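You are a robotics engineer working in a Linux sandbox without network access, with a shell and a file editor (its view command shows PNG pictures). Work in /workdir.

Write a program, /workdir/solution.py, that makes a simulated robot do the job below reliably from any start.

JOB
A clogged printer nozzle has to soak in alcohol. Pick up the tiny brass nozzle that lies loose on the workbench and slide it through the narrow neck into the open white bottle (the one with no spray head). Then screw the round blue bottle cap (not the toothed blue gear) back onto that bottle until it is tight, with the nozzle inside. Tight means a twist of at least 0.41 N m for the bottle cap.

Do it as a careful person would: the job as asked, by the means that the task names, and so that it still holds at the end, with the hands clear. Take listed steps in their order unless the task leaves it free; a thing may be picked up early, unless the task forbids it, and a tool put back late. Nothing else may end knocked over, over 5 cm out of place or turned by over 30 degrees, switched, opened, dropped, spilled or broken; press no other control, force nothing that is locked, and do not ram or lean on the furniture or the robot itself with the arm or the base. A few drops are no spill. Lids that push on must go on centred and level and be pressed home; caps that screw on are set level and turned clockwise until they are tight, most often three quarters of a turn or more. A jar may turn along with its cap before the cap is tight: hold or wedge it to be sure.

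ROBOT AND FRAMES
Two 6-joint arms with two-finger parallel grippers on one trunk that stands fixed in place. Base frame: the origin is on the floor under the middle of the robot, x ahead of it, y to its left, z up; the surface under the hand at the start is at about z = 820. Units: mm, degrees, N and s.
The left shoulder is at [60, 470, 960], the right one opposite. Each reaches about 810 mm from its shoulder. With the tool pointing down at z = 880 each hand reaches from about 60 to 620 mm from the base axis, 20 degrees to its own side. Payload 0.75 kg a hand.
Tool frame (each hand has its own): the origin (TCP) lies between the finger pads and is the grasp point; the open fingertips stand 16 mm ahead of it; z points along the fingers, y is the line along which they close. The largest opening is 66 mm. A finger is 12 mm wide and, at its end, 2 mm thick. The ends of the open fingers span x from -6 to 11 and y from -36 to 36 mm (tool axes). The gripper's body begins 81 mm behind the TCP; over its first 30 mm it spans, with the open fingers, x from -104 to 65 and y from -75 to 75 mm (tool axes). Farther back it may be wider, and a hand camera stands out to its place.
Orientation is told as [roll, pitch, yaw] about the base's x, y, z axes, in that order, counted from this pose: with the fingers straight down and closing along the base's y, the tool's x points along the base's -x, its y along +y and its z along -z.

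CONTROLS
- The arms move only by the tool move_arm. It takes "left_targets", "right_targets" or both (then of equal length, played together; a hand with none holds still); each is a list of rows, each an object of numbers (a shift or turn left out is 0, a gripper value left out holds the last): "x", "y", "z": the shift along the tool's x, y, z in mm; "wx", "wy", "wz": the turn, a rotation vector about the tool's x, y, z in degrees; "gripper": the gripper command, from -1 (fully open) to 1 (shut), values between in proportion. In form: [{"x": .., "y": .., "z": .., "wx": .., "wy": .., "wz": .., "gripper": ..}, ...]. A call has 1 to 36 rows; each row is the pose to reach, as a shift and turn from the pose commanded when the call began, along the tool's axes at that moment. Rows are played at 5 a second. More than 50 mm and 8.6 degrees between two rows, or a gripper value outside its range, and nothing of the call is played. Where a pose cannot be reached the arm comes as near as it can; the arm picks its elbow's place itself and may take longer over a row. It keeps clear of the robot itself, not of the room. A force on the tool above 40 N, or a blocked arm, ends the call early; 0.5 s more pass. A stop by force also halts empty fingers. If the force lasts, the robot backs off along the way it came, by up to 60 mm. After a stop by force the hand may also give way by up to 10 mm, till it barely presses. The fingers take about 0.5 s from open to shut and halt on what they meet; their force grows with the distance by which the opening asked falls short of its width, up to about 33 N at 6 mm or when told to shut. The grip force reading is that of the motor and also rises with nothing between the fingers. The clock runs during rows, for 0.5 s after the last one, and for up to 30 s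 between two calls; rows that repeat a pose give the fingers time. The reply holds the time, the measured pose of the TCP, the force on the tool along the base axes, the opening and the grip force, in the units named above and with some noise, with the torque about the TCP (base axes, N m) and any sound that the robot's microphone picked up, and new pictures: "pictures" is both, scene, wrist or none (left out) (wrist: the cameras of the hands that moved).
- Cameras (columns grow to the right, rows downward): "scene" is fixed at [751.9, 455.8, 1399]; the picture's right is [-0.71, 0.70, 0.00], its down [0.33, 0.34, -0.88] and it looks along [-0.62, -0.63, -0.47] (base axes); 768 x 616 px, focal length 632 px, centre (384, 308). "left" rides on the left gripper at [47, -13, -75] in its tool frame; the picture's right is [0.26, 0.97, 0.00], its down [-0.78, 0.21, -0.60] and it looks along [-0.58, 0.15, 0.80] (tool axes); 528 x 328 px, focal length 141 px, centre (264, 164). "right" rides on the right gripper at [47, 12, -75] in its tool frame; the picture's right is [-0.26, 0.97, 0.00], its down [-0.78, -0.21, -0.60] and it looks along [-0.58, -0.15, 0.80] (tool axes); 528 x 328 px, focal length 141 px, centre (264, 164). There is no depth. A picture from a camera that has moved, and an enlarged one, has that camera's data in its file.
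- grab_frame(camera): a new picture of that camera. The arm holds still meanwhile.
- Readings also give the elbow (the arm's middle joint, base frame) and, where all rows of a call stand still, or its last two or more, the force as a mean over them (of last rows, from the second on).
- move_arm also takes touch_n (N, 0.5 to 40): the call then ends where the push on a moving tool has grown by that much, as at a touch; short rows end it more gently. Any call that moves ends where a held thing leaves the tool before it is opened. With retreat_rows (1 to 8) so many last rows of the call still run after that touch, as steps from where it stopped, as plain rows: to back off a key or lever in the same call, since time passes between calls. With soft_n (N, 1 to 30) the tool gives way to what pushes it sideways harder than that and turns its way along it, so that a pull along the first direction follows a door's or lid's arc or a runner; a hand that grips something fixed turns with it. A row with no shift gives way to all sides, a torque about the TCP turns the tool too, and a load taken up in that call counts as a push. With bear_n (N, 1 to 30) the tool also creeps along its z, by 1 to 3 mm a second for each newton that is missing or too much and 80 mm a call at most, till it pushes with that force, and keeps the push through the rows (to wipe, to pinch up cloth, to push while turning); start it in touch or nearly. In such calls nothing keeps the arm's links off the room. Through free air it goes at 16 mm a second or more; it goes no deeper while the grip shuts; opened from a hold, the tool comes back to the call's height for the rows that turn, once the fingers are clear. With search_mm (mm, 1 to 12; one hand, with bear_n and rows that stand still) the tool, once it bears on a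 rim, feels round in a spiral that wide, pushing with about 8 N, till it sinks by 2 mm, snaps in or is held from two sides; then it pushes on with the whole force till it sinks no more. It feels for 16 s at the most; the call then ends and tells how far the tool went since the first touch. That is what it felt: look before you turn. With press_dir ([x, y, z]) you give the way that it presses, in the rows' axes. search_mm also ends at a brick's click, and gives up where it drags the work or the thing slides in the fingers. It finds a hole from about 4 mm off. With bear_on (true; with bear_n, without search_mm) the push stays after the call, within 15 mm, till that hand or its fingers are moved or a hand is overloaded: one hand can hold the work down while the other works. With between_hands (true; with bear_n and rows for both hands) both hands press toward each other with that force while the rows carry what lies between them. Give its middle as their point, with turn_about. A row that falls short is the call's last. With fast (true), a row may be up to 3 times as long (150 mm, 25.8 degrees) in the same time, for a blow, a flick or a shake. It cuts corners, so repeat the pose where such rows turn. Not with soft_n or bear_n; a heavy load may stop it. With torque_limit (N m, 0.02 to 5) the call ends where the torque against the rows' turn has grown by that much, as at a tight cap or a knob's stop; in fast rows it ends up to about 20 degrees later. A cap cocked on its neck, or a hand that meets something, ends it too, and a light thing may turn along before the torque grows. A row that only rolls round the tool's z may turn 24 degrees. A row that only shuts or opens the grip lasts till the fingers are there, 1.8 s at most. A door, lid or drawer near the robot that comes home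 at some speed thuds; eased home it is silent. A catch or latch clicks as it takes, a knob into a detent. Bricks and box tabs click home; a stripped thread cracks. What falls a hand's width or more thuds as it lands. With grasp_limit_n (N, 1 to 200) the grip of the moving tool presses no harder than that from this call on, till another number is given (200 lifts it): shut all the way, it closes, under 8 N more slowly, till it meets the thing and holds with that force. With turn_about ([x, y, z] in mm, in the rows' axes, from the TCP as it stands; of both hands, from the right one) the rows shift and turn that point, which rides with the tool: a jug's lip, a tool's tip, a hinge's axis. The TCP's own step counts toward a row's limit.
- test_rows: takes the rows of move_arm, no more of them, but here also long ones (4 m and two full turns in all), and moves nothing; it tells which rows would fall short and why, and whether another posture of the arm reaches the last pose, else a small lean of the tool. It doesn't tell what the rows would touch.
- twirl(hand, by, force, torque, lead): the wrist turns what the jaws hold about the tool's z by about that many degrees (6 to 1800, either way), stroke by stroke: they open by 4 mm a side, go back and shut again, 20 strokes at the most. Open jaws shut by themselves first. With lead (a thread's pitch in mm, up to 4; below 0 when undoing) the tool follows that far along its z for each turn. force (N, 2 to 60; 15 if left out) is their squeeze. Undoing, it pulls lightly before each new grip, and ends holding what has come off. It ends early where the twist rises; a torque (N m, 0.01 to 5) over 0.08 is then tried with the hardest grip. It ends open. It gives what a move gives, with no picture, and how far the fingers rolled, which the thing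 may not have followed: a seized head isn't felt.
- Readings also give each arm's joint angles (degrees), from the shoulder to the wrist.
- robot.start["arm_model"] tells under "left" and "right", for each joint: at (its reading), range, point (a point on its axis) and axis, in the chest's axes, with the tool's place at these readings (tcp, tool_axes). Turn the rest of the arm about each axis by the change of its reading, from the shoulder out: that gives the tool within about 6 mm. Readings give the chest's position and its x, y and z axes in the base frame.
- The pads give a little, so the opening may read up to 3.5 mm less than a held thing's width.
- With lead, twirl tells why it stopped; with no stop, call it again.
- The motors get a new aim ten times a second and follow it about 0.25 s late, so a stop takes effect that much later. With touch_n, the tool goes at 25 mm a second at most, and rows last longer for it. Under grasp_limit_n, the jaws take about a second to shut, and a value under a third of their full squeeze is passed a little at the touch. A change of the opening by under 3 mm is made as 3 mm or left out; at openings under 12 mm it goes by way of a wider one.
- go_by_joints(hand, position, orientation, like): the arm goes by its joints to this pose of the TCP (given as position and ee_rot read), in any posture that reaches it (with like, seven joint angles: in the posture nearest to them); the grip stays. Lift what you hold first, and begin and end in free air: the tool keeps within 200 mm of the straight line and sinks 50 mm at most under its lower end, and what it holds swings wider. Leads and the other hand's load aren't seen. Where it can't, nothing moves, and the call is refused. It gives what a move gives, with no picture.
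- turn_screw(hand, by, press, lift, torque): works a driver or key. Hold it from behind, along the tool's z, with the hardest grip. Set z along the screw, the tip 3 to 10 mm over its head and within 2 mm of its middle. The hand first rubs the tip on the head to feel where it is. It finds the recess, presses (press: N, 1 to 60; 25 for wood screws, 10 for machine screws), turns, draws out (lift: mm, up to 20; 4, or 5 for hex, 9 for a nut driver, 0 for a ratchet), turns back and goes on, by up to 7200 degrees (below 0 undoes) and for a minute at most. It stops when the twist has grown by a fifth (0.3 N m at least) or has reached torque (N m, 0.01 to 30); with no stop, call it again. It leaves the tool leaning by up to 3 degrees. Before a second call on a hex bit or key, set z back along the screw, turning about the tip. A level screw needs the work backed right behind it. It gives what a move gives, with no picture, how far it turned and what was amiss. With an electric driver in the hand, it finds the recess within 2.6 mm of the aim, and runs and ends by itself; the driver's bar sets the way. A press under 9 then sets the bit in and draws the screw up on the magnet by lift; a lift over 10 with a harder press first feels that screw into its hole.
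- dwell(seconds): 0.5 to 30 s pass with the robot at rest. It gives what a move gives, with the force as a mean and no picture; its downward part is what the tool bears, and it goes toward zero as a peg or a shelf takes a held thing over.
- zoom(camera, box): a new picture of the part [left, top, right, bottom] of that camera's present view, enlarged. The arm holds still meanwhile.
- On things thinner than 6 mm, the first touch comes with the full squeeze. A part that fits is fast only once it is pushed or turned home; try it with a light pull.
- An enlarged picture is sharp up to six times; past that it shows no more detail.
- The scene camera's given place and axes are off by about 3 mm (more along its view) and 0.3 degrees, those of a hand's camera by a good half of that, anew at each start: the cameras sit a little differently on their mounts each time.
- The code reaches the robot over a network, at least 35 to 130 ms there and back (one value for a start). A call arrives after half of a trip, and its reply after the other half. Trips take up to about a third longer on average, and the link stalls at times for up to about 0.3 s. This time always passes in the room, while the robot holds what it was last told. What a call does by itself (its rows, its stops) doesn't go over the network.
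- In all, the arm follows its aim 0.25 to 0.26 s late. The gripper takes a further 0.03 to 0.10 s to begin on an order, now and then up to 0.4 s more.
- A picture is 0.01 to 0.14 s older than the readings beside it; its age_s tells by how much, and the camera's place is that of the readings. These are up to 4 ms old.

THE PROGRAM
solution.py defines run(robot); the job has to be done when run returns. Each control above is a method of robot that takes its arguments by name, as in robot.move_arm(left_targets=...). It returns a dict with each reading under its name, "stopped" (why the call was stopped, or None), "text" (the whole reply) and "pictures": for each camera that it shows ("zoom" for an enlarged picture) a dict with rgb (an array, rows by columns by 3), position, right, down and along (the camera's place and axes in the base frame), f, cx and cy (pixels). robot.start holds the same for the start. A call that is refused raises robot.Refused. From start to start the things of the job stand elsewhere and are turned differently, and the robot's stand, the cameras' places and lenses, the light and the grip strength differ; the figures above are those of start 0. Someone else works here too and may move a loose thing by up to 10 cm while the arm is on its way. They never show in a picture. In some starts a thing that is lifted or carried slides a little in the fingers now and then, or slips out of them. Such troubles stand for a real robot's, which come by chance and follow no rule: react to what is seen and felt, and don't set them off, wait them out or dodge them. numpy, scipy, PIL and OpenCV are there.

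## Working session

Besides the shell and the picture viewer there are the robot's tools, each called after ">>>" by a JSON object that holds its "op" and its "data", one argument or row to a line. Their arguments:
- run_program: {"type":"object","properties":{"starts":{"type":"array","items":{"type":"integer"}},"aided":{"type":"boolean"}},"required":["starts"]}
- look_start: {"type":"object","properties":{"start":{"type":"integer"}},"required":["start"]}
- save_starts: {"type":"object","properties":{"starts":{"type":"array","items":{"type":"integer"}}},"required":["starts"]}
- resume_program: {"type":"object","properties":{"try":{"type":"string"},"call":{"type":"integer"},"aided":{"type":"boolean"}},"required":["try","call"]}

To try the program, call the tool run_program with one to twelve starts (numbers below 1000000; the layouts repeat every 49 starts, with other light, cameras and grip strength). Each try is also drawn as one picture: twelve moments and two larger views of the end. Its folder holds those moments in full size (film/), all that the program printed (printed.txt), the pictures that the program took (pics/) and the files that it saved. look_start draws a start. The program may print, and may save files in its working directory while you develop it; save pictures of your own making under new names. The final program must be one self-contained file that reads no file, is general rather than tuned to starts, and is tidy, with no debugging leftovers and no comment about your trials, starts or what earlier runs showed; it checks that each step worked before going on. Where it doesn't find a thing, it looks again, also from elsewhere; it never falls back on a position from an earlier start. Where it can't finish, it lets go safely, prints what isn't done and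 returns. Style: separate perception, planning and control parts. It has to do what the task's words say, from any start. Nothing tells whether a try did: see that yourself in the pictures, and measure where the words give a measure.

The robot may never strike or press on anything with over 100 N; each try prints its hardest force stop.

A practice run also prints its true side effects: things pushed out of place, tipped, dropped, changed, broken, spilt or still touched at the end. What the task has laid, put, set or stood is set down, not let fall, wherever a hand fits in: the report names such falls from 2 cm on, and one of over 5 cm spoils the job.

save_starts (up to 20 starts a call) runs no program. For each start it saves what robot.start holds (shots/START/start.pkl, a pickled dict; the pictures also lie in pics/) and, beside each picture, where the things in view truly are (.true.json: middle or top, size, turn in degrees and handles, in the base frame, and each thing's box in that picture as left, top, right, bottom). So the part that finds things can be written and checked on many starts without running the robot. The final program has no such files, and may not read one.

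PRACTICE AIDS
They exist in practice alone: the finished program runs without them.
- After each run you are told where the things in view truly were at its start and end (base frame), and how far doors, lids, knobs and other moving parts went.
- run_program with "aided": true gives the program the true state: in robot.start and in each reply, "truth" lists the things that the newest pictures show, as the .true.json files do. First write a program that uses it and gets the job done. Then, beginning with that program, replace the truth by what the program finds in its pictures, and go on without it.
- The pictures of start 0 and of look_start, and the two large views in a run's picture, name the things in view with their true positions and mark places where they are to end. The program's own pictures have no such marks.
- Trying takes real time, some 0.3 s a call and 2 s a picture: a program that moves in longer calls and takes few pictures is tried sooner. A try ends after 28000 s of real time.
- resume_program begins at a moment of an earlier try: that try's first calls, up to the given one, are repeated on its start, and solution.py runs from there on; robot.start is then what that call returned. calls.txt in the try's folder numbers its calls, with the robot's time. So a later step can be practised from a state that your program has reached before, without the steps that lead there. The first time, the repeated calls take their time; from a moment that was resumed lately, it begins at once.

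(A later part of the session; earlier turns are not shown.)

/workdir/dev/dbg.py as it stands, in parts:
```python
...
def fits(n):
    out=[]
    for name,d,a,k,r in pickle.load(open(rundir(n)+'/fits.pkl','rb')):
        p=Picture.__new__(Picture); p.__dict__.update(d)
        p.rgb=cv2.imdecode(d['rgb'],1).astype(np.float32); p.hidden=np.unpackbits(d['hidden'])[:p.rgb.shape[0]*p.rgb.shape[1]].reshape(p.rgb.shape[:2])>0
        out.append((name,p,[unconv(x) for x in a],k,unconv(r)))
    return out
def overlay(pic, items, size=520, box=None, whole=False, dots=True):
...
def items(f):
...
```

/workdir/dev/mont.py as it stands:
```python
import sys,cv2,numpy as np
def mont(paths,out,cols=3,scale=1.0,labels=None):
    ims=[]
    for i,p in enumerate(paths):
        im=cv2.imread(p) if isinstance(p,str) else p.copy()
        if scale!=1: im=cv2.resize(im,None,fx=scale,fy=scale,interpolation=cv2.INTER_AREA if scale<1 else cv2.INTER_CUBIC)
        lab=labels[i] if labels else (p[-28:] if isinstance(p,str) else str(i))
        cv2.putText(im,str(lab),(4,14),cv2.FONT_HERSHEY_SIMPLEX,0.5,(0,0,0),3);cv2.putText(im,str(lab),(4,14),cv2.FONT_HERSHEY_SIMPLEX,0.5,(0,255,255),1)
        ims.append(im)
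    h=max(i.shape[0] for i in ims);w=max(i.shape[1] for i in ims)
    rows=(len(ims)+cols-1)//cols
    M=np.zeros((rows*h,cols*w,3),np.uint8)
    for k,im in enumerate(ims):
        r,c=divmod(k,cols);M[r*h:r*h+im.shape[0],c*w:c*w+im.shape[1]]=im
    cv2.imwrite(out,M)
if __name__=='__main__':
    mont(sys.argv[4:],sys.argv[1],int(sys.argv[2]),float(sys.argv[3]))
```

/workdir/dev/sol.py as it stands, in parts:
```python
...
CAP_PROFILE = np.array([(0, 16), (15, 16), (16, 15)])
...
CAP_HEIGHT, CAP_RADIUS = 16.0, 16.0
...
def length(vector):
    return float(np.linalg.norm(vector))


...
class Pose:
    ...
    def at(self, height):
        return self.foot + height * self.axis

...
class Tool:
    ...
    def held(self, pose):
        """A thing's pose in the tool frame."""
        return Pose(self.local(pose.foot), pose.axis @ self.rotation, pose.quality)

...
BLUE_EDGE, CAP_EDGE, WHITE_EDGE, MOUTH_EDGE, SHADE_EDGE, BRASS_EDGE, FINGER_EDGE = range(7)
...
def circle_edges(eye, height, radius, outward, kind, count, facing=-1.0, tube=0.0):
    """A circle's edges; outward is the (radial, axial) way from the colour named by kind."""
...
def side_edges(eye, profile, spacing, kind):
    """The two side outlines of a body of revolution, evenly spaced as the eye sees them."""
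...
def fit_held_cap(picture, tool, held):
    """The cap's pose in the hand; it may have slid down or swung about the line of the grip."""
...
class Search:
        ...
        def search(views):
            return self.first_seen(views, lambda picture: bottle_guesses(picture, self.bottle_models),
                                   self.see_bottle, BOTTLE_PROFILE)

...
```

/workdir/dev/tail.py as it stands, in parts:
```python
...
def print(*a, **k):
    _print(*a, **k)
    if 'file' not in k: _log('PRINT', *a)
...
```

```bash
cd /workdir && n=$(grep -n "> seat" runs/034_start113/log.txt | head -1 | cut -d: -f1); sed -n "$((n)),$((n+85))p" runs/034_start113/log.txt | grep -v "fit_held_cap" | cut -c1-170; echo; sed -n 30,72p runs/034_start106/log.txt | cut -c1-150
```

```text
[138.0 c127]    > seat
[138.0 c127]      = plan_seating (-0.70, R[z[  0.    0.  -57.3] x[52.4 23.1  0. ]])
[145.7 c130]        move r to [ 318.2  -98.7 1051.9] err [-0.8 -1.1 -0.9] rot 0.6 w 30.2 q [  55.   19.   66.    0.   95. -149.]
[145.7 c131]         TRUE alcohol bottle [337.0, -95.0, 909.0] 0 170.0
[145.7 c131]         TRUE bottle cap [320.0, -100.0, 1041.0] 4 85.0
[145.7 c131]      = fit_bottle #50 hand Pose([337.8 -93.9 820.1] [-0.4 -0.1 57.3] q0.90) moved [-2.3 -5.1  0.1]
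[145.7 c131]        CAP-NECK [-18.2  -4.9  34.5] tilt [-0.6 -0.2]
[149.7 c133]        move r to [ 335.6  -95.  1034.6] err [-1. -1. -3.] rot 0.6 w 30.2 q [  54.   22.   66.    0.   93. -150.]
[149.7 c134]         TRUE bottle cap [337.0, -96.0, 1022.0] 4 85.0
[149.7 c134]      = fit_bottle #52 hand Pose([337.9 -92.7 819.6] [-0.5 -0.3 57.3] q0.87) moved [-0.3  0.7 -0.5]
[149.7 c134]        CAP-NECK [-0.9 -1.8 15.3] tilt [-0.7 -0.2]
[151.3 c135]        move r to [ 335.5  -94.4 1026.3] err [ 0.  -0.3 -0.9] rot 0.5 w 30.2 q [  54.   22.   67.    0.   92. -150.]
[151.3 c136]         TRUE bottle cap [338.0, -95.0, 1016.0] 4 85.0
[151.3 c136]      = fit_bottle #54 hand Pose([337.8 -93.  819.8] [-0.5 -0.2 57.3] q0.94) moved [-0.2 -0.   0.2]
[151.3 c136]        CAP-NECK [ 0.2 -0.4  8.9] tilt [-0.3 -0.7]
[152.8 c137]        move r to [ 335.3  -94.4 1021.5] err [-1.2  0.7 -0.6] rot 0.4 w 30.2 q [  54.   22.   68.    1.   91. -150.]
[152.8 c138]         TRUE bottle cap [336.0, -94.0, 1011.0] 4 85.0
[152.8 c138]      = fit_bottle #56 hand Pose([337.8 -93.  819.5] [-0.6 -0.3 57.3] q0.93) moved [-0.2 -0.3 -0.3]
[152.8 c138]        CAP-NECK [-1.1  0.9  4.7] tilt [-0.4  0.1]
[155.6 c140]         TRUE bottle cap [338.0, -95.0, 1000.0] 5 84.0
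[155.6 c140]      = fit_bottle #58 hand Pose([337.5 -92.8 819.6] [-0.6 -0.3 57.3] q0.92) moved [-0.1  0.2  0.1]
[155.6 c140]        CAP-NECK [ 0.4 -0.2 -6.7] tilt [-0.6  0.4]
[157.5 c141]        move r to [ 335.1  -94.4 1001.6] err [-0.1 -0.7  5.1] rot 0.6 w 30.2 q [  54.   20.   72.   -0.   86. -150.]
[157.5 c142]         TRUE bottle cap [338.0, -95.0, 997.0] 4 84.0
[157.5 c142]      = fit_bottle #60 hand Pose([337.4 -92.8 819.4] [-0.4 -0.4 57.3] q0.94) moved [ 0.3 -0.3 -0.2]
[157.5 c142]        CAP-NECK [-0.1 -0.2 -9.1] tilt [-0.5 -0.6]
[157.5 c142]    > tighten
[159.7 c143]        roll 20.0 at -130 twist 0.05 Tool([ 334.5  -94.2 1006.7] z[  1.5   1.3 -57.3]) w 30.2 LM 0.06 
[161.6 c144]        roll 20.0 at -110 twist -0.00 Tool([ 334.1  -94.  1006.9] z[  1.5   1.4 -57.3]) w 30.2 LM 0.02 
[163.8 c145]        roll 20.0 at -90 twist 0.03 Tool([ 333.8  -93.8 1006.9] z[  1.5   1.5 -57.3]) w 30.2 LM 0.06 
[165.7 c146]        roll 20.0 at -70 twist 0.02 Tool([ 333.7  -93.6 1007.1] z[  1.6   1.6 -57.3]) w 30.2 LM 0.03 
[167.7 c147]        roll 20.0 at -51 twist 0.00 Tool([ 333.8  -93.6 1007.2] z[  1.7   1.6 -57.3]) w 30.2 LM 0.03 
[169.7 c148]        roll 20.0 at -30 twist 0.04 Tool([ 334.   -93.9 1007.3] z[  1.7   1.5 -57.3]) w 30.2 LM -0.03 
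[171.6 c149]        roll 20.0 at -10 twist 0.03 Tool([ 334.7  -94.2 1007.5] z[  1.6   1.5 -57.3]) w 30.2 LM 0.06 
[173.6 c150]        roll 20.0 at 10 twist 0.06 Tool([ 335.   -94.9 1007.5] z[  1.8   1.5 -57.3]) w 29.9 LM -0.03 
[175.6 c151]        roll 20.0 at 30 twist 0.01 Tool([ 335.4  -95.3 1007.4] z[  1.8   1.4 -57.3]) w 29.9 LM 0.0 
[177.5 c152]        roll 20.0 at 50 twist 0.01 Tool([ 335.7  -95.6 1007.3] z[  1.8   1.3 -57.3]) w 29.9 LM -0.04 
[179.5 c153]        roll 20.0 at 70 twist 0.02 Tool([ 335.9  -95.9 1007.2] z[  1.8   1.3 -57.3]) w 29.9 LM -0.07 
[181.4 c154]        roll 20.0 at 90 twist 0.05 Tool([ 336.   -96.  1007.3] z[  1.8   1.3 -57.3]) w 29.9 LM -0.05 
[183.4 c155]        roll 20.0 at 110 twist 0.09 Tool([ 335.1  -96.2 1006. ] z[  1.6   1.2 -57.3]) w 29.9 LM 0.02 
[185.3 c156]        roll 20.0 at 130 twist 0.04 Tool([ 335.   -96.2 1005.8] z[  1.6   1.1 -57.3]) w 29.9 LM 0.03 
[187.3 c157]        roll 20.0 at 150 twist 0.08 Tool([ 334.7  -96.2 1005.5] z[  1.5   1.2 -57.3]) w 29.9 LM -0.03 
[189.2 c158]        roll 20.0 at 170 twist 0.09 Tool([ 334.5  -96.3 1005.2] z[  1.6   1.1 -57.3]) w 29.9 LM 0.0 
[189.2 c158]      > grip_on_neck -150
[189.2 c158]        > release
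[191.8 c160]            grip r 50.0 -> 50.0 force 0.1
[193.9 c161]            move r to [ 335.   -96.7 1035.4] err [-0.3 -1.  -2.3] rot 0.1 w 50.0 q [ 54.  20.  69.  -1.  90. 170.]
[195.1 c162]          grip r 50.0 -> 50.0 force 0.0
[196.3 c163]          move r to [ 334.8  -97.6 1051.9] err [-0.5 -0.7 -1.5] rot 0.1 w 50.0 q [ 54.  20.  65.  -1.  93. 170.]
[212.7 c169]          move r to [ 335.1  -94.5 1046.9] err [-0.1  0.7 -0.8] rot 0.1 w 50.0 q [  54.   21.   63.   -0.   95. -150.]
[212.7 c170]           TRUE alcohol bottle [337.0, -96.0, 909.0] 0 170.0
[212.7 c170]           TRUE bottle cap [336.0, -96.0, 996.0] 0 122.0
[212.7 c170]        = fit_bottle #61 hand Pose([337.5 -93.3 819.5] [-0.7 -0.3 57.3] q0.82) moved [-0.6 -0.2  0. ]
[215.5 c171]          move r to [ 334.5  -94.7 1024.9] err [ 0.1  0.7 -1.1] rot 0.3 w 50.0 q [  54.   21.   68.   -0.   90. -150.]
[215.5 c172]           TRUE alcohol bottle [336.0, -96.0, 909.0] 0 170.0
[215.5 c172]        = fit_bottle #62 hand Pose([346.9 -90.5 819.4] [-4.1 -1.2 57.1] q0.71) moved [-0.9 -0.1 -0.5]
[219.7 c174]          move r to [ 332.5  -95.  1006.3] err [-1.  -0.2 -0.3] rot 0.2 w 50.0 q [  55.   19.   75.   -2.   83. -148.]
[219.7 c175]        = fit_bottle #63 hand Pose([350.  -91.3 821.4] [-5.1 -1.2 57.1] q0.68) moved [ 0.1 -0.5  1.8]
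[221.7 c176]          move r to [ 332.3  -95.5 1008.4] err [-0.3  0.3 -0.4] rot 0.4 w 50.0 q [  56.   18.   76.   -4.   82. -148.]
[221.7 c177]        = fit_bottle #64 hand Pose([349.6 -90.8 821.2] [-4.9 -1.3 57.1] q0.68) moved [ 0.1  0.1 -0.2]
[223.6 c178]          grip r 0 -> 30.6 force 32.5
[225.0 c179]          move r to [ 332.2  -95.7 1004.2] err [0.5 0.5 3.9] rot 0.2 w 30.6 q [  56.   18.   76.   -4.   81. -148.]
[226.9 c180]        roll 20.0 at -128 twist 0.11 Tool([ 332.5  -94.8 1007.6] z[  5.9   1.8 -57. ]) w 30.6 LM -0.03 
[228.9 c181]        roll 20.0 at -108 twist 0.14 Tool([ 331.9  -95.1 1007.3] z[  5.9   1.7 -57. ]) w 30.6 LM 0.0 
[230.8 c182]        roll 20.0 at -88 twist 0.13 Tool([ 331.3  -94.9 1007. ] z[  5.7   1.8 -57. ]) w 30.6 LM 0.06 
[232.8 c183]        roll 20.0 at -68 twist 0.11 Tool([ 330.9  -94.8 1006.7] z[  5.7   1.7 -57. ]) w 30.6 LM -0.02 
[234.8 c184]        roll 20.0 at -48 twist 0.13 Tool([ 330.8  -94.8 1006.6] z[  5.6   1.8 -57. ]) w 31.0 LM 0.03 
[236.7 c185]        roll 20.0 at -28 twist 0.08 Tool([ 331.2  -94.8 1006.5] z[  5.7   1.8 -57. ]) w 31.0 LM -0.1 
[238.7 c186]        roll 20.0 at -8 twist 0.12 Tool([ 332.1  -95.  1006.3] z[  5.7   1.8 -57. ]) w 31.0 LM -0.08 
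[240.7 c187]        roll 20.0 at 12 twist 0.06 Tool([ 333.3  -95.3 1006.4] z[  6.    1.7 -57. ]) w 31.0 LM -0.09 
[242.6 c188]        roll 20.0 at 32 twist 0.12 Tool([ 335.2  -95.7 1005.9] z[  6.3   1.8 -56.9]) w 30.6 LM -0.03 
[245.8 c189]        roll 20.0 at 50 twist 0.66 Tool([ 335.   -96.  1005.1] z[  6.1   1.8 -56.9]) w 30.2 LM -0.46 
[245.8 c189]    > release
[248.3 c191]        grip r 50.0 -> 50.4 force 0.1
[250.3 c192]        move r to [ 334.9  -96.  1035.1] err [-1.  -0.9 -2.3] rot 0.6 w 50.4 q [55. 18. 72. -4. 86. 50.]
[250.3 c192]    > check_seat
[250.3 c193]         TRUE alcohol bottle [336.0, -95.0, 909.0] 1 169.0
[250.3 c193]         TRUE bottle cap [336.0, -96.0, 994.0] 1 -73.0
[250.3 c193]      = fit_bottle #65 hand Pose([337.  -89.3 819.4] [-0.  -1.6 57.3] q0.76) moved [ 0.8 -0.1 -0.1]
[252.8 c194]      move r to [ 333.9  -96.9 1052.1] err [-0.1 -0.5  1.6] rot 0.2 w 50.4 q [55. 18. 68. -4. 90. 49.]

[ 35.5 c31]          = fit_bottle #7 hand Pose([446.4  89.8 822. ] [ 0.8  0.1 57.3] q0.87) moved [ 0.1  0.1 -0.1]
[ 35.5 c31]          > grip
[ 38.4 c32]              move l to [452.2  85.9 931.4] err [1.3 0.1 0.3] rot 0.3 w 65.9 q [ 44.  27. 120.  -0. -52.   1.]
[ 39.8 c33]              grip l 0 -> 61.2 force 33.0
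[ 39.8 c34]               TRUE alcohol bottle [456.0, 99.0, 909.0] 0 169.0
[ 39.8 c34]            = fit_bottle #8 hand Pose([446.7  90.  822.1] [ 1.3  0.5 57.3] q0.78) moved [1.7 1.1 0.1]
[ 39.8 c34]        > carry [-100.3   -3.5    0. ]
[ 43.5 c36]            move l to [453.3  85.4 946.1] err [ 0.1  0.2 -2.2] rot 0.3 w 61.2 q [ 44.  24. 120.  -0. -49.   1.]
[ 43.5 c37]             TRUE alcohol bottle [456.0, 99.0, 921.0] 1 169.0
[ 43.5 c37]          = fit_bottle #9 hand Pose([446.5  90.5 834. ] [ 1.4  0.3 57.3] q0.81) moved [-0.1  0.1  0. ]
[ 43.5 c37]            slid False Pose([110.2  -0.6   2.2] [-57.1   0.8  -4.7] q0.81)
[ 46.4 c38]            move l to [428.1  84.3 946.1] err [ 0.9 -1.2  6.2] rot 0.9 w 61.2 q [ 46.  22. 124.  -0. -52.   0.]
[ 46.4 c39]             TRUE alcohol bottle [433.0, 97.0, 910.0] 2 169.0
[ 46.4 c39]          = fit_bottle #10 hand None
[ 46.4 c40]          = fit_bottle #11 hand Pose([426.4  89.8 823. ] [-0.5 -0.7 57.3] q0.75) moved [ -0.6  -2.1 -19.3]
[ 46.4 c40]            slid True Pose([129.4   3.5   3.3] [-57.1  -1.2  -4.2] q0.75)
[ 46.4 c40]        > set_down
[ 50.6 c41]            move l to [433.   85.6 949.9] err [-0.5 -0.6  1.6] rot 0.2 w 61.2 q [ 46.  22. 124.  -1. -51.   3.]
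[ 53.0 c43]            grip l 66.0 -> 65.9 force 0.0
[ 53.0 c44]             TRUE alcohol bottle [435.0, 98.0, 909.0] 0 169.0
[ 53.0 c44]          = fit_bottle #12 hand Pose([425.9  89.7 821.9] [ 0.9  0.1 57.3] q0.78) moved [-1.7 -0.6 -0.2]
[ 53.0 c44]        > grip
[ 55.7 c45]            move l to [431.8  85.7 931.3] err [1.  0.6 1.8] rot 0.2 w 65.9 q [ 46.  25. 124.  -0. -53.   1.]
[ 57.1 c46]            grip l 0 -> 61.2 force 33.2
[ 57.1 c47]             TRUE alcohol bottle [436.0, 99.0, 909.0] 0 169.0
[ 57.1 c47]          = fit_bottle #13 hand Pose([426.8  89.3 822.2] [ 0.9  0.5 57.3] q0.84) moved [0.9 0.9 0.3]
[ 57.1 c47]        > carry [-78.9  -2.6   0. ]
[ 63.2 c51]            move l to [432.   85.3 947.2] err [ 0.2 -0.1  2.5] rot 0.5 w 61.2 q [ 46.  22. 124.  -0. -51.   0.]
[ 63.2 c52]             TRUE alcohol bottle [436.0, 98.0, 909.0] 1 170.0
[ 63.2 c52]          = fit_bottle #14 hand Pose([426.3  88.1 822.5] [ 1.3  0.9 57.3] q0.85) moved [  0.8  -0.3 -16.2]
[ 63.2 c52]            slid True Pose([127.3  -1.5   4.3] [-57.1   1.2  -4.4] q0.85)
[ 63.2 c52]        > set_down
[ 65.4 c53]            move l to [431.4  84.4 947.9] err [-0.2 -0.6  1.7] rot 0.5 w 61.2 q [ 46.  22. 124.   0. -52.  -1.]
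[ 68.0 c55]            grip l 66.0 -> 65.9 force 0.0
[ 68.0 c56]             TRUE alcohol bottle [435.0, 96.0, 909.0] 0 170.0
[ 68.0 c56]          = fit_bottle #15 hand Pose([426.3  88.  822.1] [ 0.9  0.2 57.3] q0.82) moved [-1.  -0.8 -0.1]
[ 68.0 c56]        > grip
[ 70.5 c57]            move l to [432.2  84.1 931.5] err [ 0.7 -0.4  0.7] rot 0.4 w 65.9 q [ 46.  25. 123.  -0. -53.   1.]
[ 71.9 c58]            grip l 0 -> 61.2 force 32.5
[ 71.9 c59]             TRUE alcohol bottle [436.0, 97.0, 909.0] 0 170.0
[ 71.9 c59]          = fit_bottle #16 hand Pose([427.4  88.  822.4] [ 1.1  0.4 57.3] q0.82) moved [1.6 0.8 0.2]
[ 71.9 c59]        > carry [-78.4  -0.7   0. ]
[ 78.0 c63]            move l to [433.2  83.2 946.5] err [ 0.  -0.4  3.4] rot 0.4 w 61.2 q [ 46.  22. 123.  -1. -51.   1.]
```

```bash
cd /workdir/dev && cat > tiltst.py <<'EOF'
import glob,re,sys
import numpy as np
for d in sorted(glob.glob('/workdir/runs/*')):
    if int(d.split('/')[-1][:3])<int(sys.argv[1]): continue
    try: L=open(d+'/log.txt').read().split('\n')
    except: continue
    ins=False; tilts=[]; ax=[]; held=[]; idx=[]; turned=0; bt=[]
    for l in L:
        if '> seat' in l: ins=True; tilts=[]; ax=[]; held=[]; idx=[]; turned=0
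        if '> tighten' in l or '!! seat' in l: ins=False
        if ins and 'TRUE bottle cap' in l: tilts.append(int(l.split(']')[-1].split()[0]))
        if ins and 'TRUE alcohol' in l: bt.append(int(l.split(']')[-1].split()[0]))
        m=re.search(r'fit_bottle #(\d+) hand Pose\(\[.*?\] \[(.*?)\] q([\d.]+)',l)
        if ins and m: ax.append(np.array(m[2].split(),float)[:2]); idx.append(m[1])
        m=re.search(r'fit_held_cap #(\d+) hand Pose\(\[.*?\] \[(.*?)\] q([\d.]+)',l)
        if ins and m: held.append(np.array(m[2].split(),float)[:2])
        if ' roll ' in l: turned+=float(l.split('roll')[1].split()[0])
    if ax: print(d.split('/')[-1],'true',tilts[:1],tilts[-3:],'bottle',bt[-1:],'axis',ax[0],ax[-1],'held',held[0],held[-1],'#',idx[0],'turned',turned)
EOF
python tiltst.py 32
```

```text
032_start68 true [4] [3, 3, 0] bottle [0] axis [-1.4 -1.1] [-1.  -1.3] held [-0.6  0. ] [-1.1 -0.7] # 129 turned 265.0
032_start69 true [2] [3, 3, 1] bottle [] axis [3.6 1.2] [3.7 0.9] held [-1.8  1. ] [-4.3  0.5] # 105 turned 275.0
032_start70 true [3] [3, 3, 1] bottle [1] axis [ 1.1 -1.6] [ 1.6 -2.2] held [-1.4  1.4] [-3.9  0.4] # 107 turned 265.0
032_start71 true [3] [3, 3, 1] bottle [0] axis [ 1.2 -0.5] [ 1.2 -0.8] held [-1.3  0.5] [-4.2  0.4] # 103 turned 265.0
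032_start72 true [1] [2, 2, 1] bottle [0] axis [0.5 3.8] [0.6 3.5] held [-1.5  0. ] [-4.2 -0.6] # 84 turned 265.0
032_start73 true [3] [3, 3, 1] bottle [0] axis [ 3.8 -0.6] [ 4.  -0.8] held [-1.9 -0.6] [-4.1 -1. ] # 85 turned 265.0
032_start74 true [3] [3, 3, 1] bottle [1] axis [0.4 0. ] [ 0.8 -1.1] held [-0.1  0.3] [-3.6  0.8] # 93 turned 265.0
032_start75 true [3] [4, 3, 1] bottle [0] axis [ 2.3 -1.8] [ 2.5 -2.1] held [-0.4 -0.4] [-3.2 -0.4] # 68 turned 270.0
033_start100 true [3] [3, 3, 1] bottle [0] axis [-0.6  1.4] [-0.5  1.3] held [-0.7 -0.5] [-4.2 -1.5] # 51 turned 265.0
033_start101 true [1] [2, 2, 0] bottle [0] axis [ 1.7 -0.4] [ 2.4 -0.6] held [-1.2 -1.2] [-3.4 -1.3] # 100 turned 260.0
033_start76 true [6] [3, 2, 0] bottle [0] axis [-2.7  2.3] [-2.5  2. ] held [-1. -0.] [-3.1 -1.2] # 53 turned 270.0
033_start77 true [1] [2, 2, 1] bottle [0] axis [ 0.2 -0.3] [-0.  -0.7] held [-2.9 -0.9] [-4.7 -1.3] # 61 turned 270.0
033_start78 true [1] [3, 2, 1] bottle [0] axis [ 1.2 -0.2] [ 1.4 -0.3] held [-1.  -0.5] [-3.9 -0.9] # 70 turned 265.0
033_start79 true [5] [3, 3, 0] bottle [0] axis [-2.2 -0.4] [-2.  -0.3] held [-0.6 -1.9] [-3.4 -1.5] # 72 turned 275.0
033_start80 true [3] [3, 4, 0] bottle [0] axis [-0.6  0.5] [-0.7  0.1] held [-0.6 -0.6] [-4.  -0.9] # 58 turned 260.0
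033_start81 true [3] [3, 3, 0] bottle [0] axis [-0.2 -0.7] [-0.2 -0.8] held [-0.5 -0.4] [-3.4 -1.4] # 60 turned 265.0
033_start82 true [8] [6, 7, 6] bottle [0] axis [ 2.1 -1.5] [ 2.3 -1. ] held [-16.5  -1.6] [-16.4  -2.2] # 75 turned 285.0
033_start83 true [5] [3, 3, 1] bottle [0] axis [-1.9 -0.1] [-1.6 -0.6] held [-1.5 -0.4] [-4.3 -0.3] # 68 turned 265.0
033_start98 true [8] [3, 3, 1] bottle [1] axis [-5.2  2.6] [-5.2  2.2] held [-0.5 -0.8] [-2.9 -1.3] # 52 turned 270.0
033_start99 true [2] [3, 3, 1] bottle [0] axis [0.3 1. ] [0.5 0.8] held [-1.1 -0. ] [-4.2 -0.7] # 51 turned 265.0
034_start102 true [3] [3, 3, 0] bottle [0] axis [-0.3 -0.4] [ 0.  -0.4] held [-0.6 -1.2] [-3.5 -1.8] # 51 turned 275.0
034_start103 true [3] [2, 2, 1] bottle [0] axis [ 4.7 -0.5] [ 4.6 -1. ] held [-3.6 -0.5] [-4.9 -1. ] # 63 turned 265.0
034_start104 true [2] [2, 2, 1] bottle [1] axis [ 2.1 -0.8] [ 2.3 -1.4] held [-2.5 -0.5] [-4.1 -1. ] # 49 turned 260.0
034_start105 true [6] [3, 3, 0] bottle [0] axis [-2.   4.4] [-1.9  4.2] held [-2.2 -1.1] [-4.1 -1.1] # 62 turned 265.0
034_start106 true [2] [3, 3, 0] bottle [0] axis [ 2.  -1.2] [ 1.8 -1.3] held [-0.4 -0.6] [-4.1 -1.2] # 84 turned 265.0
034_start107 true [4] [3, 3, 1] bottle [0] axis [-1.   2.5] [-0.8  2.5] held [-1.1 -1.2] [-4.3 -1.6] # 48 turned 265.0
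034_start108 true [5] [3, 3, 1] bottle [0] axis [-1.7  0.3] [-1.5  0.4] held [-0.2 -1.4] [-2.6 -1.5] # 78 turned 265.0
034_start109 true [13] [8, 9, 8] bottle [0] axis [ 5.9 -4.8] [ 6.1 -4.9] held [-20.3   0.1] [-20.7  -0.4] # 52 turned 260.0
034_start110 true [2] [4, 3, 1] bottle [0] axis [ 1.1 -0.3] [ 1.1 -0.7] held [-0.3 -0.5] [-2.9 -1.8] # 67 turned 270.0
034_start111 true [3] [3, 4, 0] bottle [0] axis [-0.5  2. ] [-0.3  1.9] held [-0.2 -1.2] [-3.8 -1.3] # 49 turned 265.0
034_start112 true [4] [3, 3, 0] bottle [0] axis [-0.  -1.9] [ 0.2 -2.3] held [-1.  -0.2] [-3.6  0.2] # 46 turned 260.0
034_start113 true [4] [4, 5, 4] bottle [0] axis [-0.4 -0.1] [-0.4 -0.4] held [-0.7 -0.5] [ 0.4 -0.9] # 50 turned 520.0
```

```bash
cd /workdir/dev && cat > capview.py <<'EOF'
from dbg import *
ims=[]
for key in ('34_102','34_110','34_107'):
    F=fits(key); idx=[i for i,f in enumerate(F) if f[0]=='fit_held_cap']
    f=F[idx[-1]]; ims.append(overlay(f[1],items(f),500,dots=True))
for key in ('34_102','34_110','34_107'):
    F=fits(key); idx=[i for i,f in enumerate(F) if f[0]=='fit_cap' and f[4]]
    f=F[idx[-1]]; ims.append(overlay(f[1],items(f),500,dots=True))
mont(ims,'m1.png',3,labels=list('abcdef'))
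EOF
python capview.py
```

```text
(no output)
```

View /workdir/dev/m1.png

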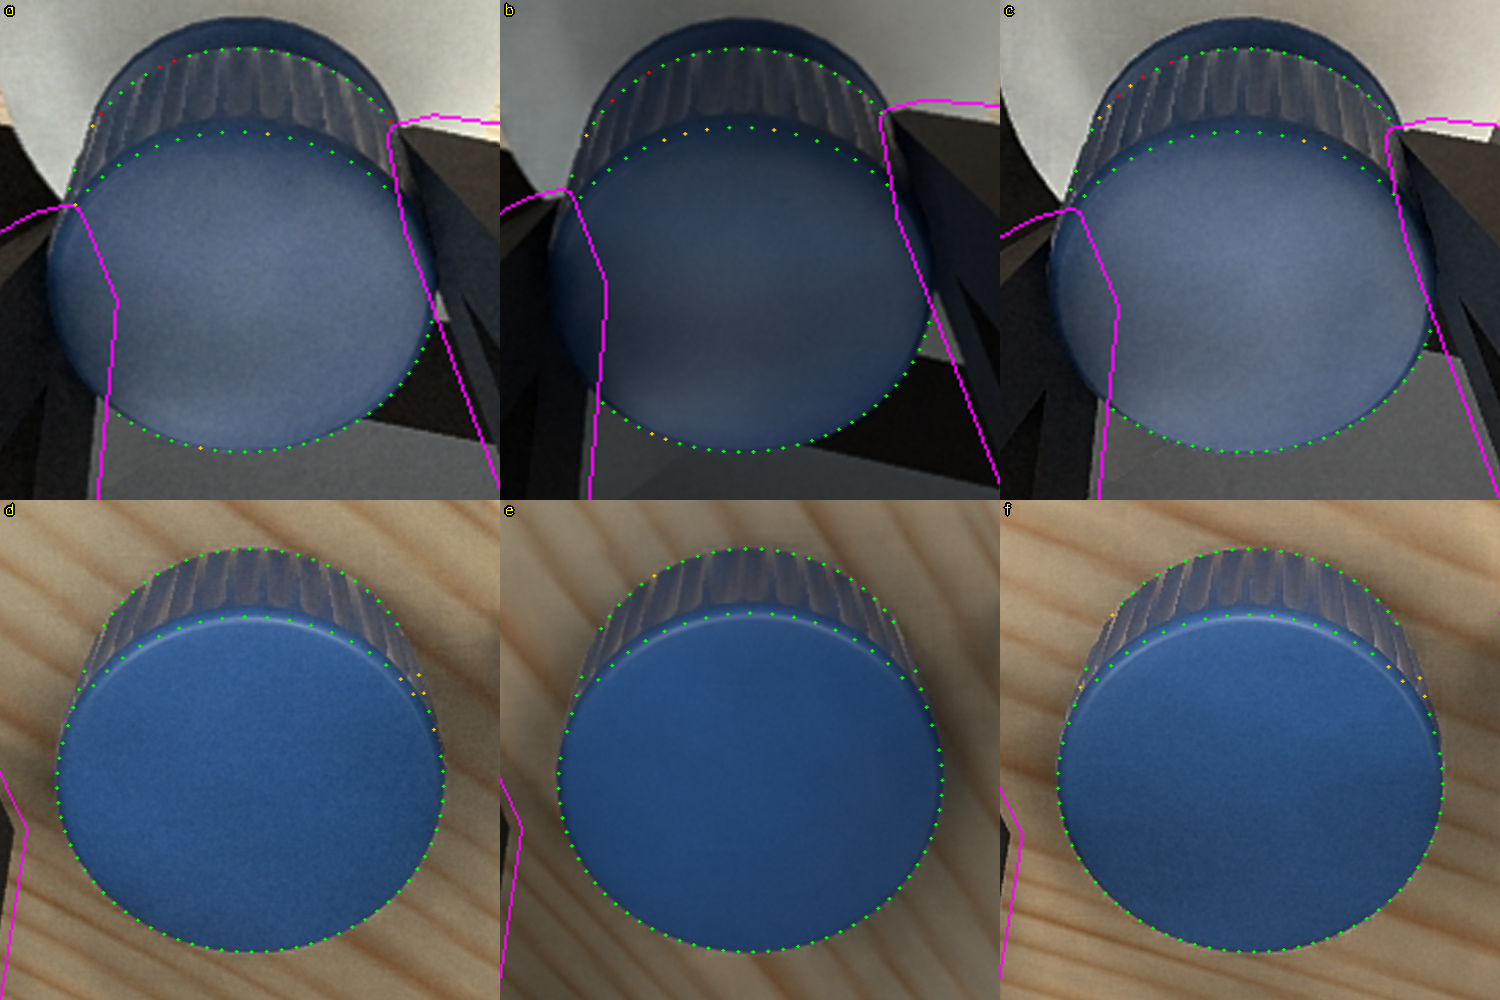

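```bash
cd /workdir/dev && cat > capcal.py <<'EOF'
from dbg import *
import re,os
D=[]
for d in sorted(glob.glob('/workdir/runs/03[234]_*')):
    n=os.path.basename(d); key='%d_%s'%(int(n[:3]),n.split('start')[1])
    L=open(d+'/log.txt').read().split('\n'); F=fits(key)
    ins=False; seq=[]; tilt=None
    for l in L:
        if '> seat' in l: ins=True; seq=[]
        if ins and '> tighten' in l:
            ins=False
            if len(seq)>3: D.append((key,[(F[i],F[i+1][4],t) for i,t in (seq[2],seq[-1])]))
        if '!! seat' in l: ins=False
        if 'TRUE bottle cap' in l: tilt=int(l.split(']')[-1].split()[0])
        m=re.search(r'fit_held_cap #(\d+)',l)
        if ins and m: seq.append((int(m[1]),tilt))
def make(h,r,rb,far):
    def cap_edges(eye):
        rim = CAP_HEIGHT - 1
        side = [side_edges(eye, CAP_PROFILE[:2], 1.5, CAP_EDGE), circle_edges(eye, 0, rb, (0, -1), CAP_EDGE, 72, 0.03)]
        top = circle_edges(eye, rim, far - 1, (1, 0), BLUE_EDGE, 72, tube=1.0)
        return np.vstack([*side, top[top[:, :2] @ eye[:2] < CAP_RADIUS ** 2], circle_edges(eye, h, r, (1, 0), SHADE_EDGE, 60, 0.15)])
    return cap_edges
for par in [(15,16,16,16),(15.7,15.6,16,16),(15.7,15.3,16,16),(16,15,16,16),(15.7,15.3,16,15.7),(16,15,16,15.7),(15,16,16.5,16),(15.7,15.3,16.3,16)]:
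    sol.cap_edges=make(*par); out=[[],[]]
    for key,pair in D:
        for j,((name,p,a,k,r),b,t) in enumerate(pair):
            if b is None or abs(a[1].axis[0])>0.15: continue
            h=a[1]
            for _ in range(3): h=sol.fit_held_cap(p,a[0],h) or h
            B=a[0].held(b); off=(h.foot-B.at(178)); da=(h.axis-B.axis)*57.3
            out[j].append([*off,*da[:2],length(da)-t,t,h.quality])
    print(par)
    for j in (0,1): o=np.array(out[j]); print('   ',['before','after '][j],len(o),'mean',o.mean(0),'sd',o.std(0))
EOF
python capcal.py
```

```text
(15, 16, 16, 16)
    before 35 mean [ 0.57  0.13 -9.8  -0.74 -0.28 -2.04  3.    0.88] sd [0.77 0.87 1.46 0.46 0.5  0.84 0.53 0.06]
    after  35 mean [ 0.21 -0.01  9.81 -3.93 -0.65  3.3   0.71  0.88] sd [0.19 0.11 0.29 0.85 0.42 1.34 0.74 0.05]
(15.7, 15.6, 16, 16)
    before 35 mean [ 0.41  0.12 -9.87  1.7   0.29 -1.08  3.    0.85] sd [0.78 0.88 1.45 0.62 0.71 0.38 0.53 0.06]
    after  35 mean [-0.07 -0.01  9.93 -1.43 -0.24  0.98  0.71  0.87] sd [0.17 0.14 0.25 0.81 0.63 0.84 0.74 0.04]
(15.7, 15.3, 16, 16)
    before 35 mean [ 0.36  0.11 -9.93  2.63  0.57 -0.07  3.    0.85] sd [0.77 0.88 1.46 0.94 0.94 0.64 0.53 0.06]
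    after  35 mean [-0.17 -0.03  9.94 -0.36  0.15  0.17  0.71  0.86] sd [0.12 0.15 0.26 0.6  0.85 0.93 0.74 0.04]
(16, 15, 16, 16)
    before 35 mean [ 0.39  0.15 -9.94  2.25  0.39  0.29  3.    0.82] sd [0.71 0.89 1.42 2.76 1.37 2.07 0.53 0.06]
    after  35 mean [-0.27  0.01  9.93  0.96  0.2   0.87  0.71  0.85] sd [0.11 0.17 0.27 0.62 1.2  0.91 0.74 0.04]
(15.7, 15.3, 16, 15.7)
    before 35 mean [  0.59   0.2  -10.66   2.4    0.73   0.     3.     0.86] sd [0.77 0.88 1.48 1.55 0.78 0.6  0.53 0.05]
    after  35 mean [ 0.03  0.08  9.24 -0.35  0.17  0.19  0.71  0.87] sd [0.13 0.15 0.24 0.56 0.88 0.94 0.74 0.04]
(16, 15, 16, 15.7)
    before 35 mean [  0.64   0.23 -10.69   2.     0.76   0.35   3.     0.82] sd [0.77 0.9  1.53 3.4  1.11 2.55 0.53 0.06]
    after  35 mean [-0.07  0.03  9.24  0.91  0.95  0.98  0.71  0.85] sd [0.12 0.17 0.25 0.63 0.98 0.83 0.74 0.04]
(15, 16, 16.5, 16)
    before 35 mean [-0.36 -0.03 -8.85  0.85  0.03 -1.78  3.    0.86] sd [0.79 0.89 1.46 0.67 0.66 0.54 0.53 0.05]
    after  35 mean [-0.8  -0.18 10.9  -2.29 -0.31  1.79  0.71  0.86] sd [0.21 0.14 0.32 0.91 0.52 0.9  0.74 0.04]
(15.7, 15.3, 16.3, 16)
    before 35 mean [-0.12  0.04 -9.35  2.66  0.79  0.45  3.    0.83] sd [0.75 0.86 1.46 2.93 1.16 2.4  0.53 0.06]
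    after  35 mean [-0.6  -0.08 10.36  0.58  0.43  1.17  0.71  0.82] sd [0.57 0.23 0.61 2.47 1.05 2.09 0.74 0.05]
```

```bash
cd /workdir/dev && ls && wc -l src/*.py && grep -n "SHADE_EDGE" src/*.py
```

```text
__pycache__
an1.py
an2.py
an3.py
an4.py
build.sh
capcal.py
capstat.pkl
capstat.py
capview.py
dbg.py
e1.py
e2.py
e3.py
e4.py
ed.py
ev.py
exp_fault.py
exp_peck.py
exp_seat.py
heldst.py
lg.sh
lib.py
low.py
m1.png
m2.png
mont.py
nz.py
nzstat.py
old_perception.py
plan_test.py
refit.py
refit2.py
seatst.py
sil_left.npy
sil_right.npy
sol.py
sol_prev.py
src
src_bak_026
src_bak_031
src_v1
st.py
strat.py
summ.py
summ2.py
t.py
t1.py
t2.py
t3.py
t4.py
tail.py
tiltst.py
tp1.py
  137 src/0_head.py
  661 src/1_perception.py
  296 src/2_planning.py
  246 src/3_control.py
  630 src/4_job.py
 1970 total
src/1_perception.py:8:BLUE_EDGE, CAP_EDGE, WHITE_EDGE, MOUTH_EDGE, SHADE_EDGE, BRASS_EDGE, FINGER_EDGE = range(7)
src/1_perception.py:205:                      circle_edges(eye, rim, CAP_RADIUS, (1, 0), SHADE_EDGE, 60, 0.15)])
src/1_perception.py:243:    if kind == SHADE_EDGE:
```

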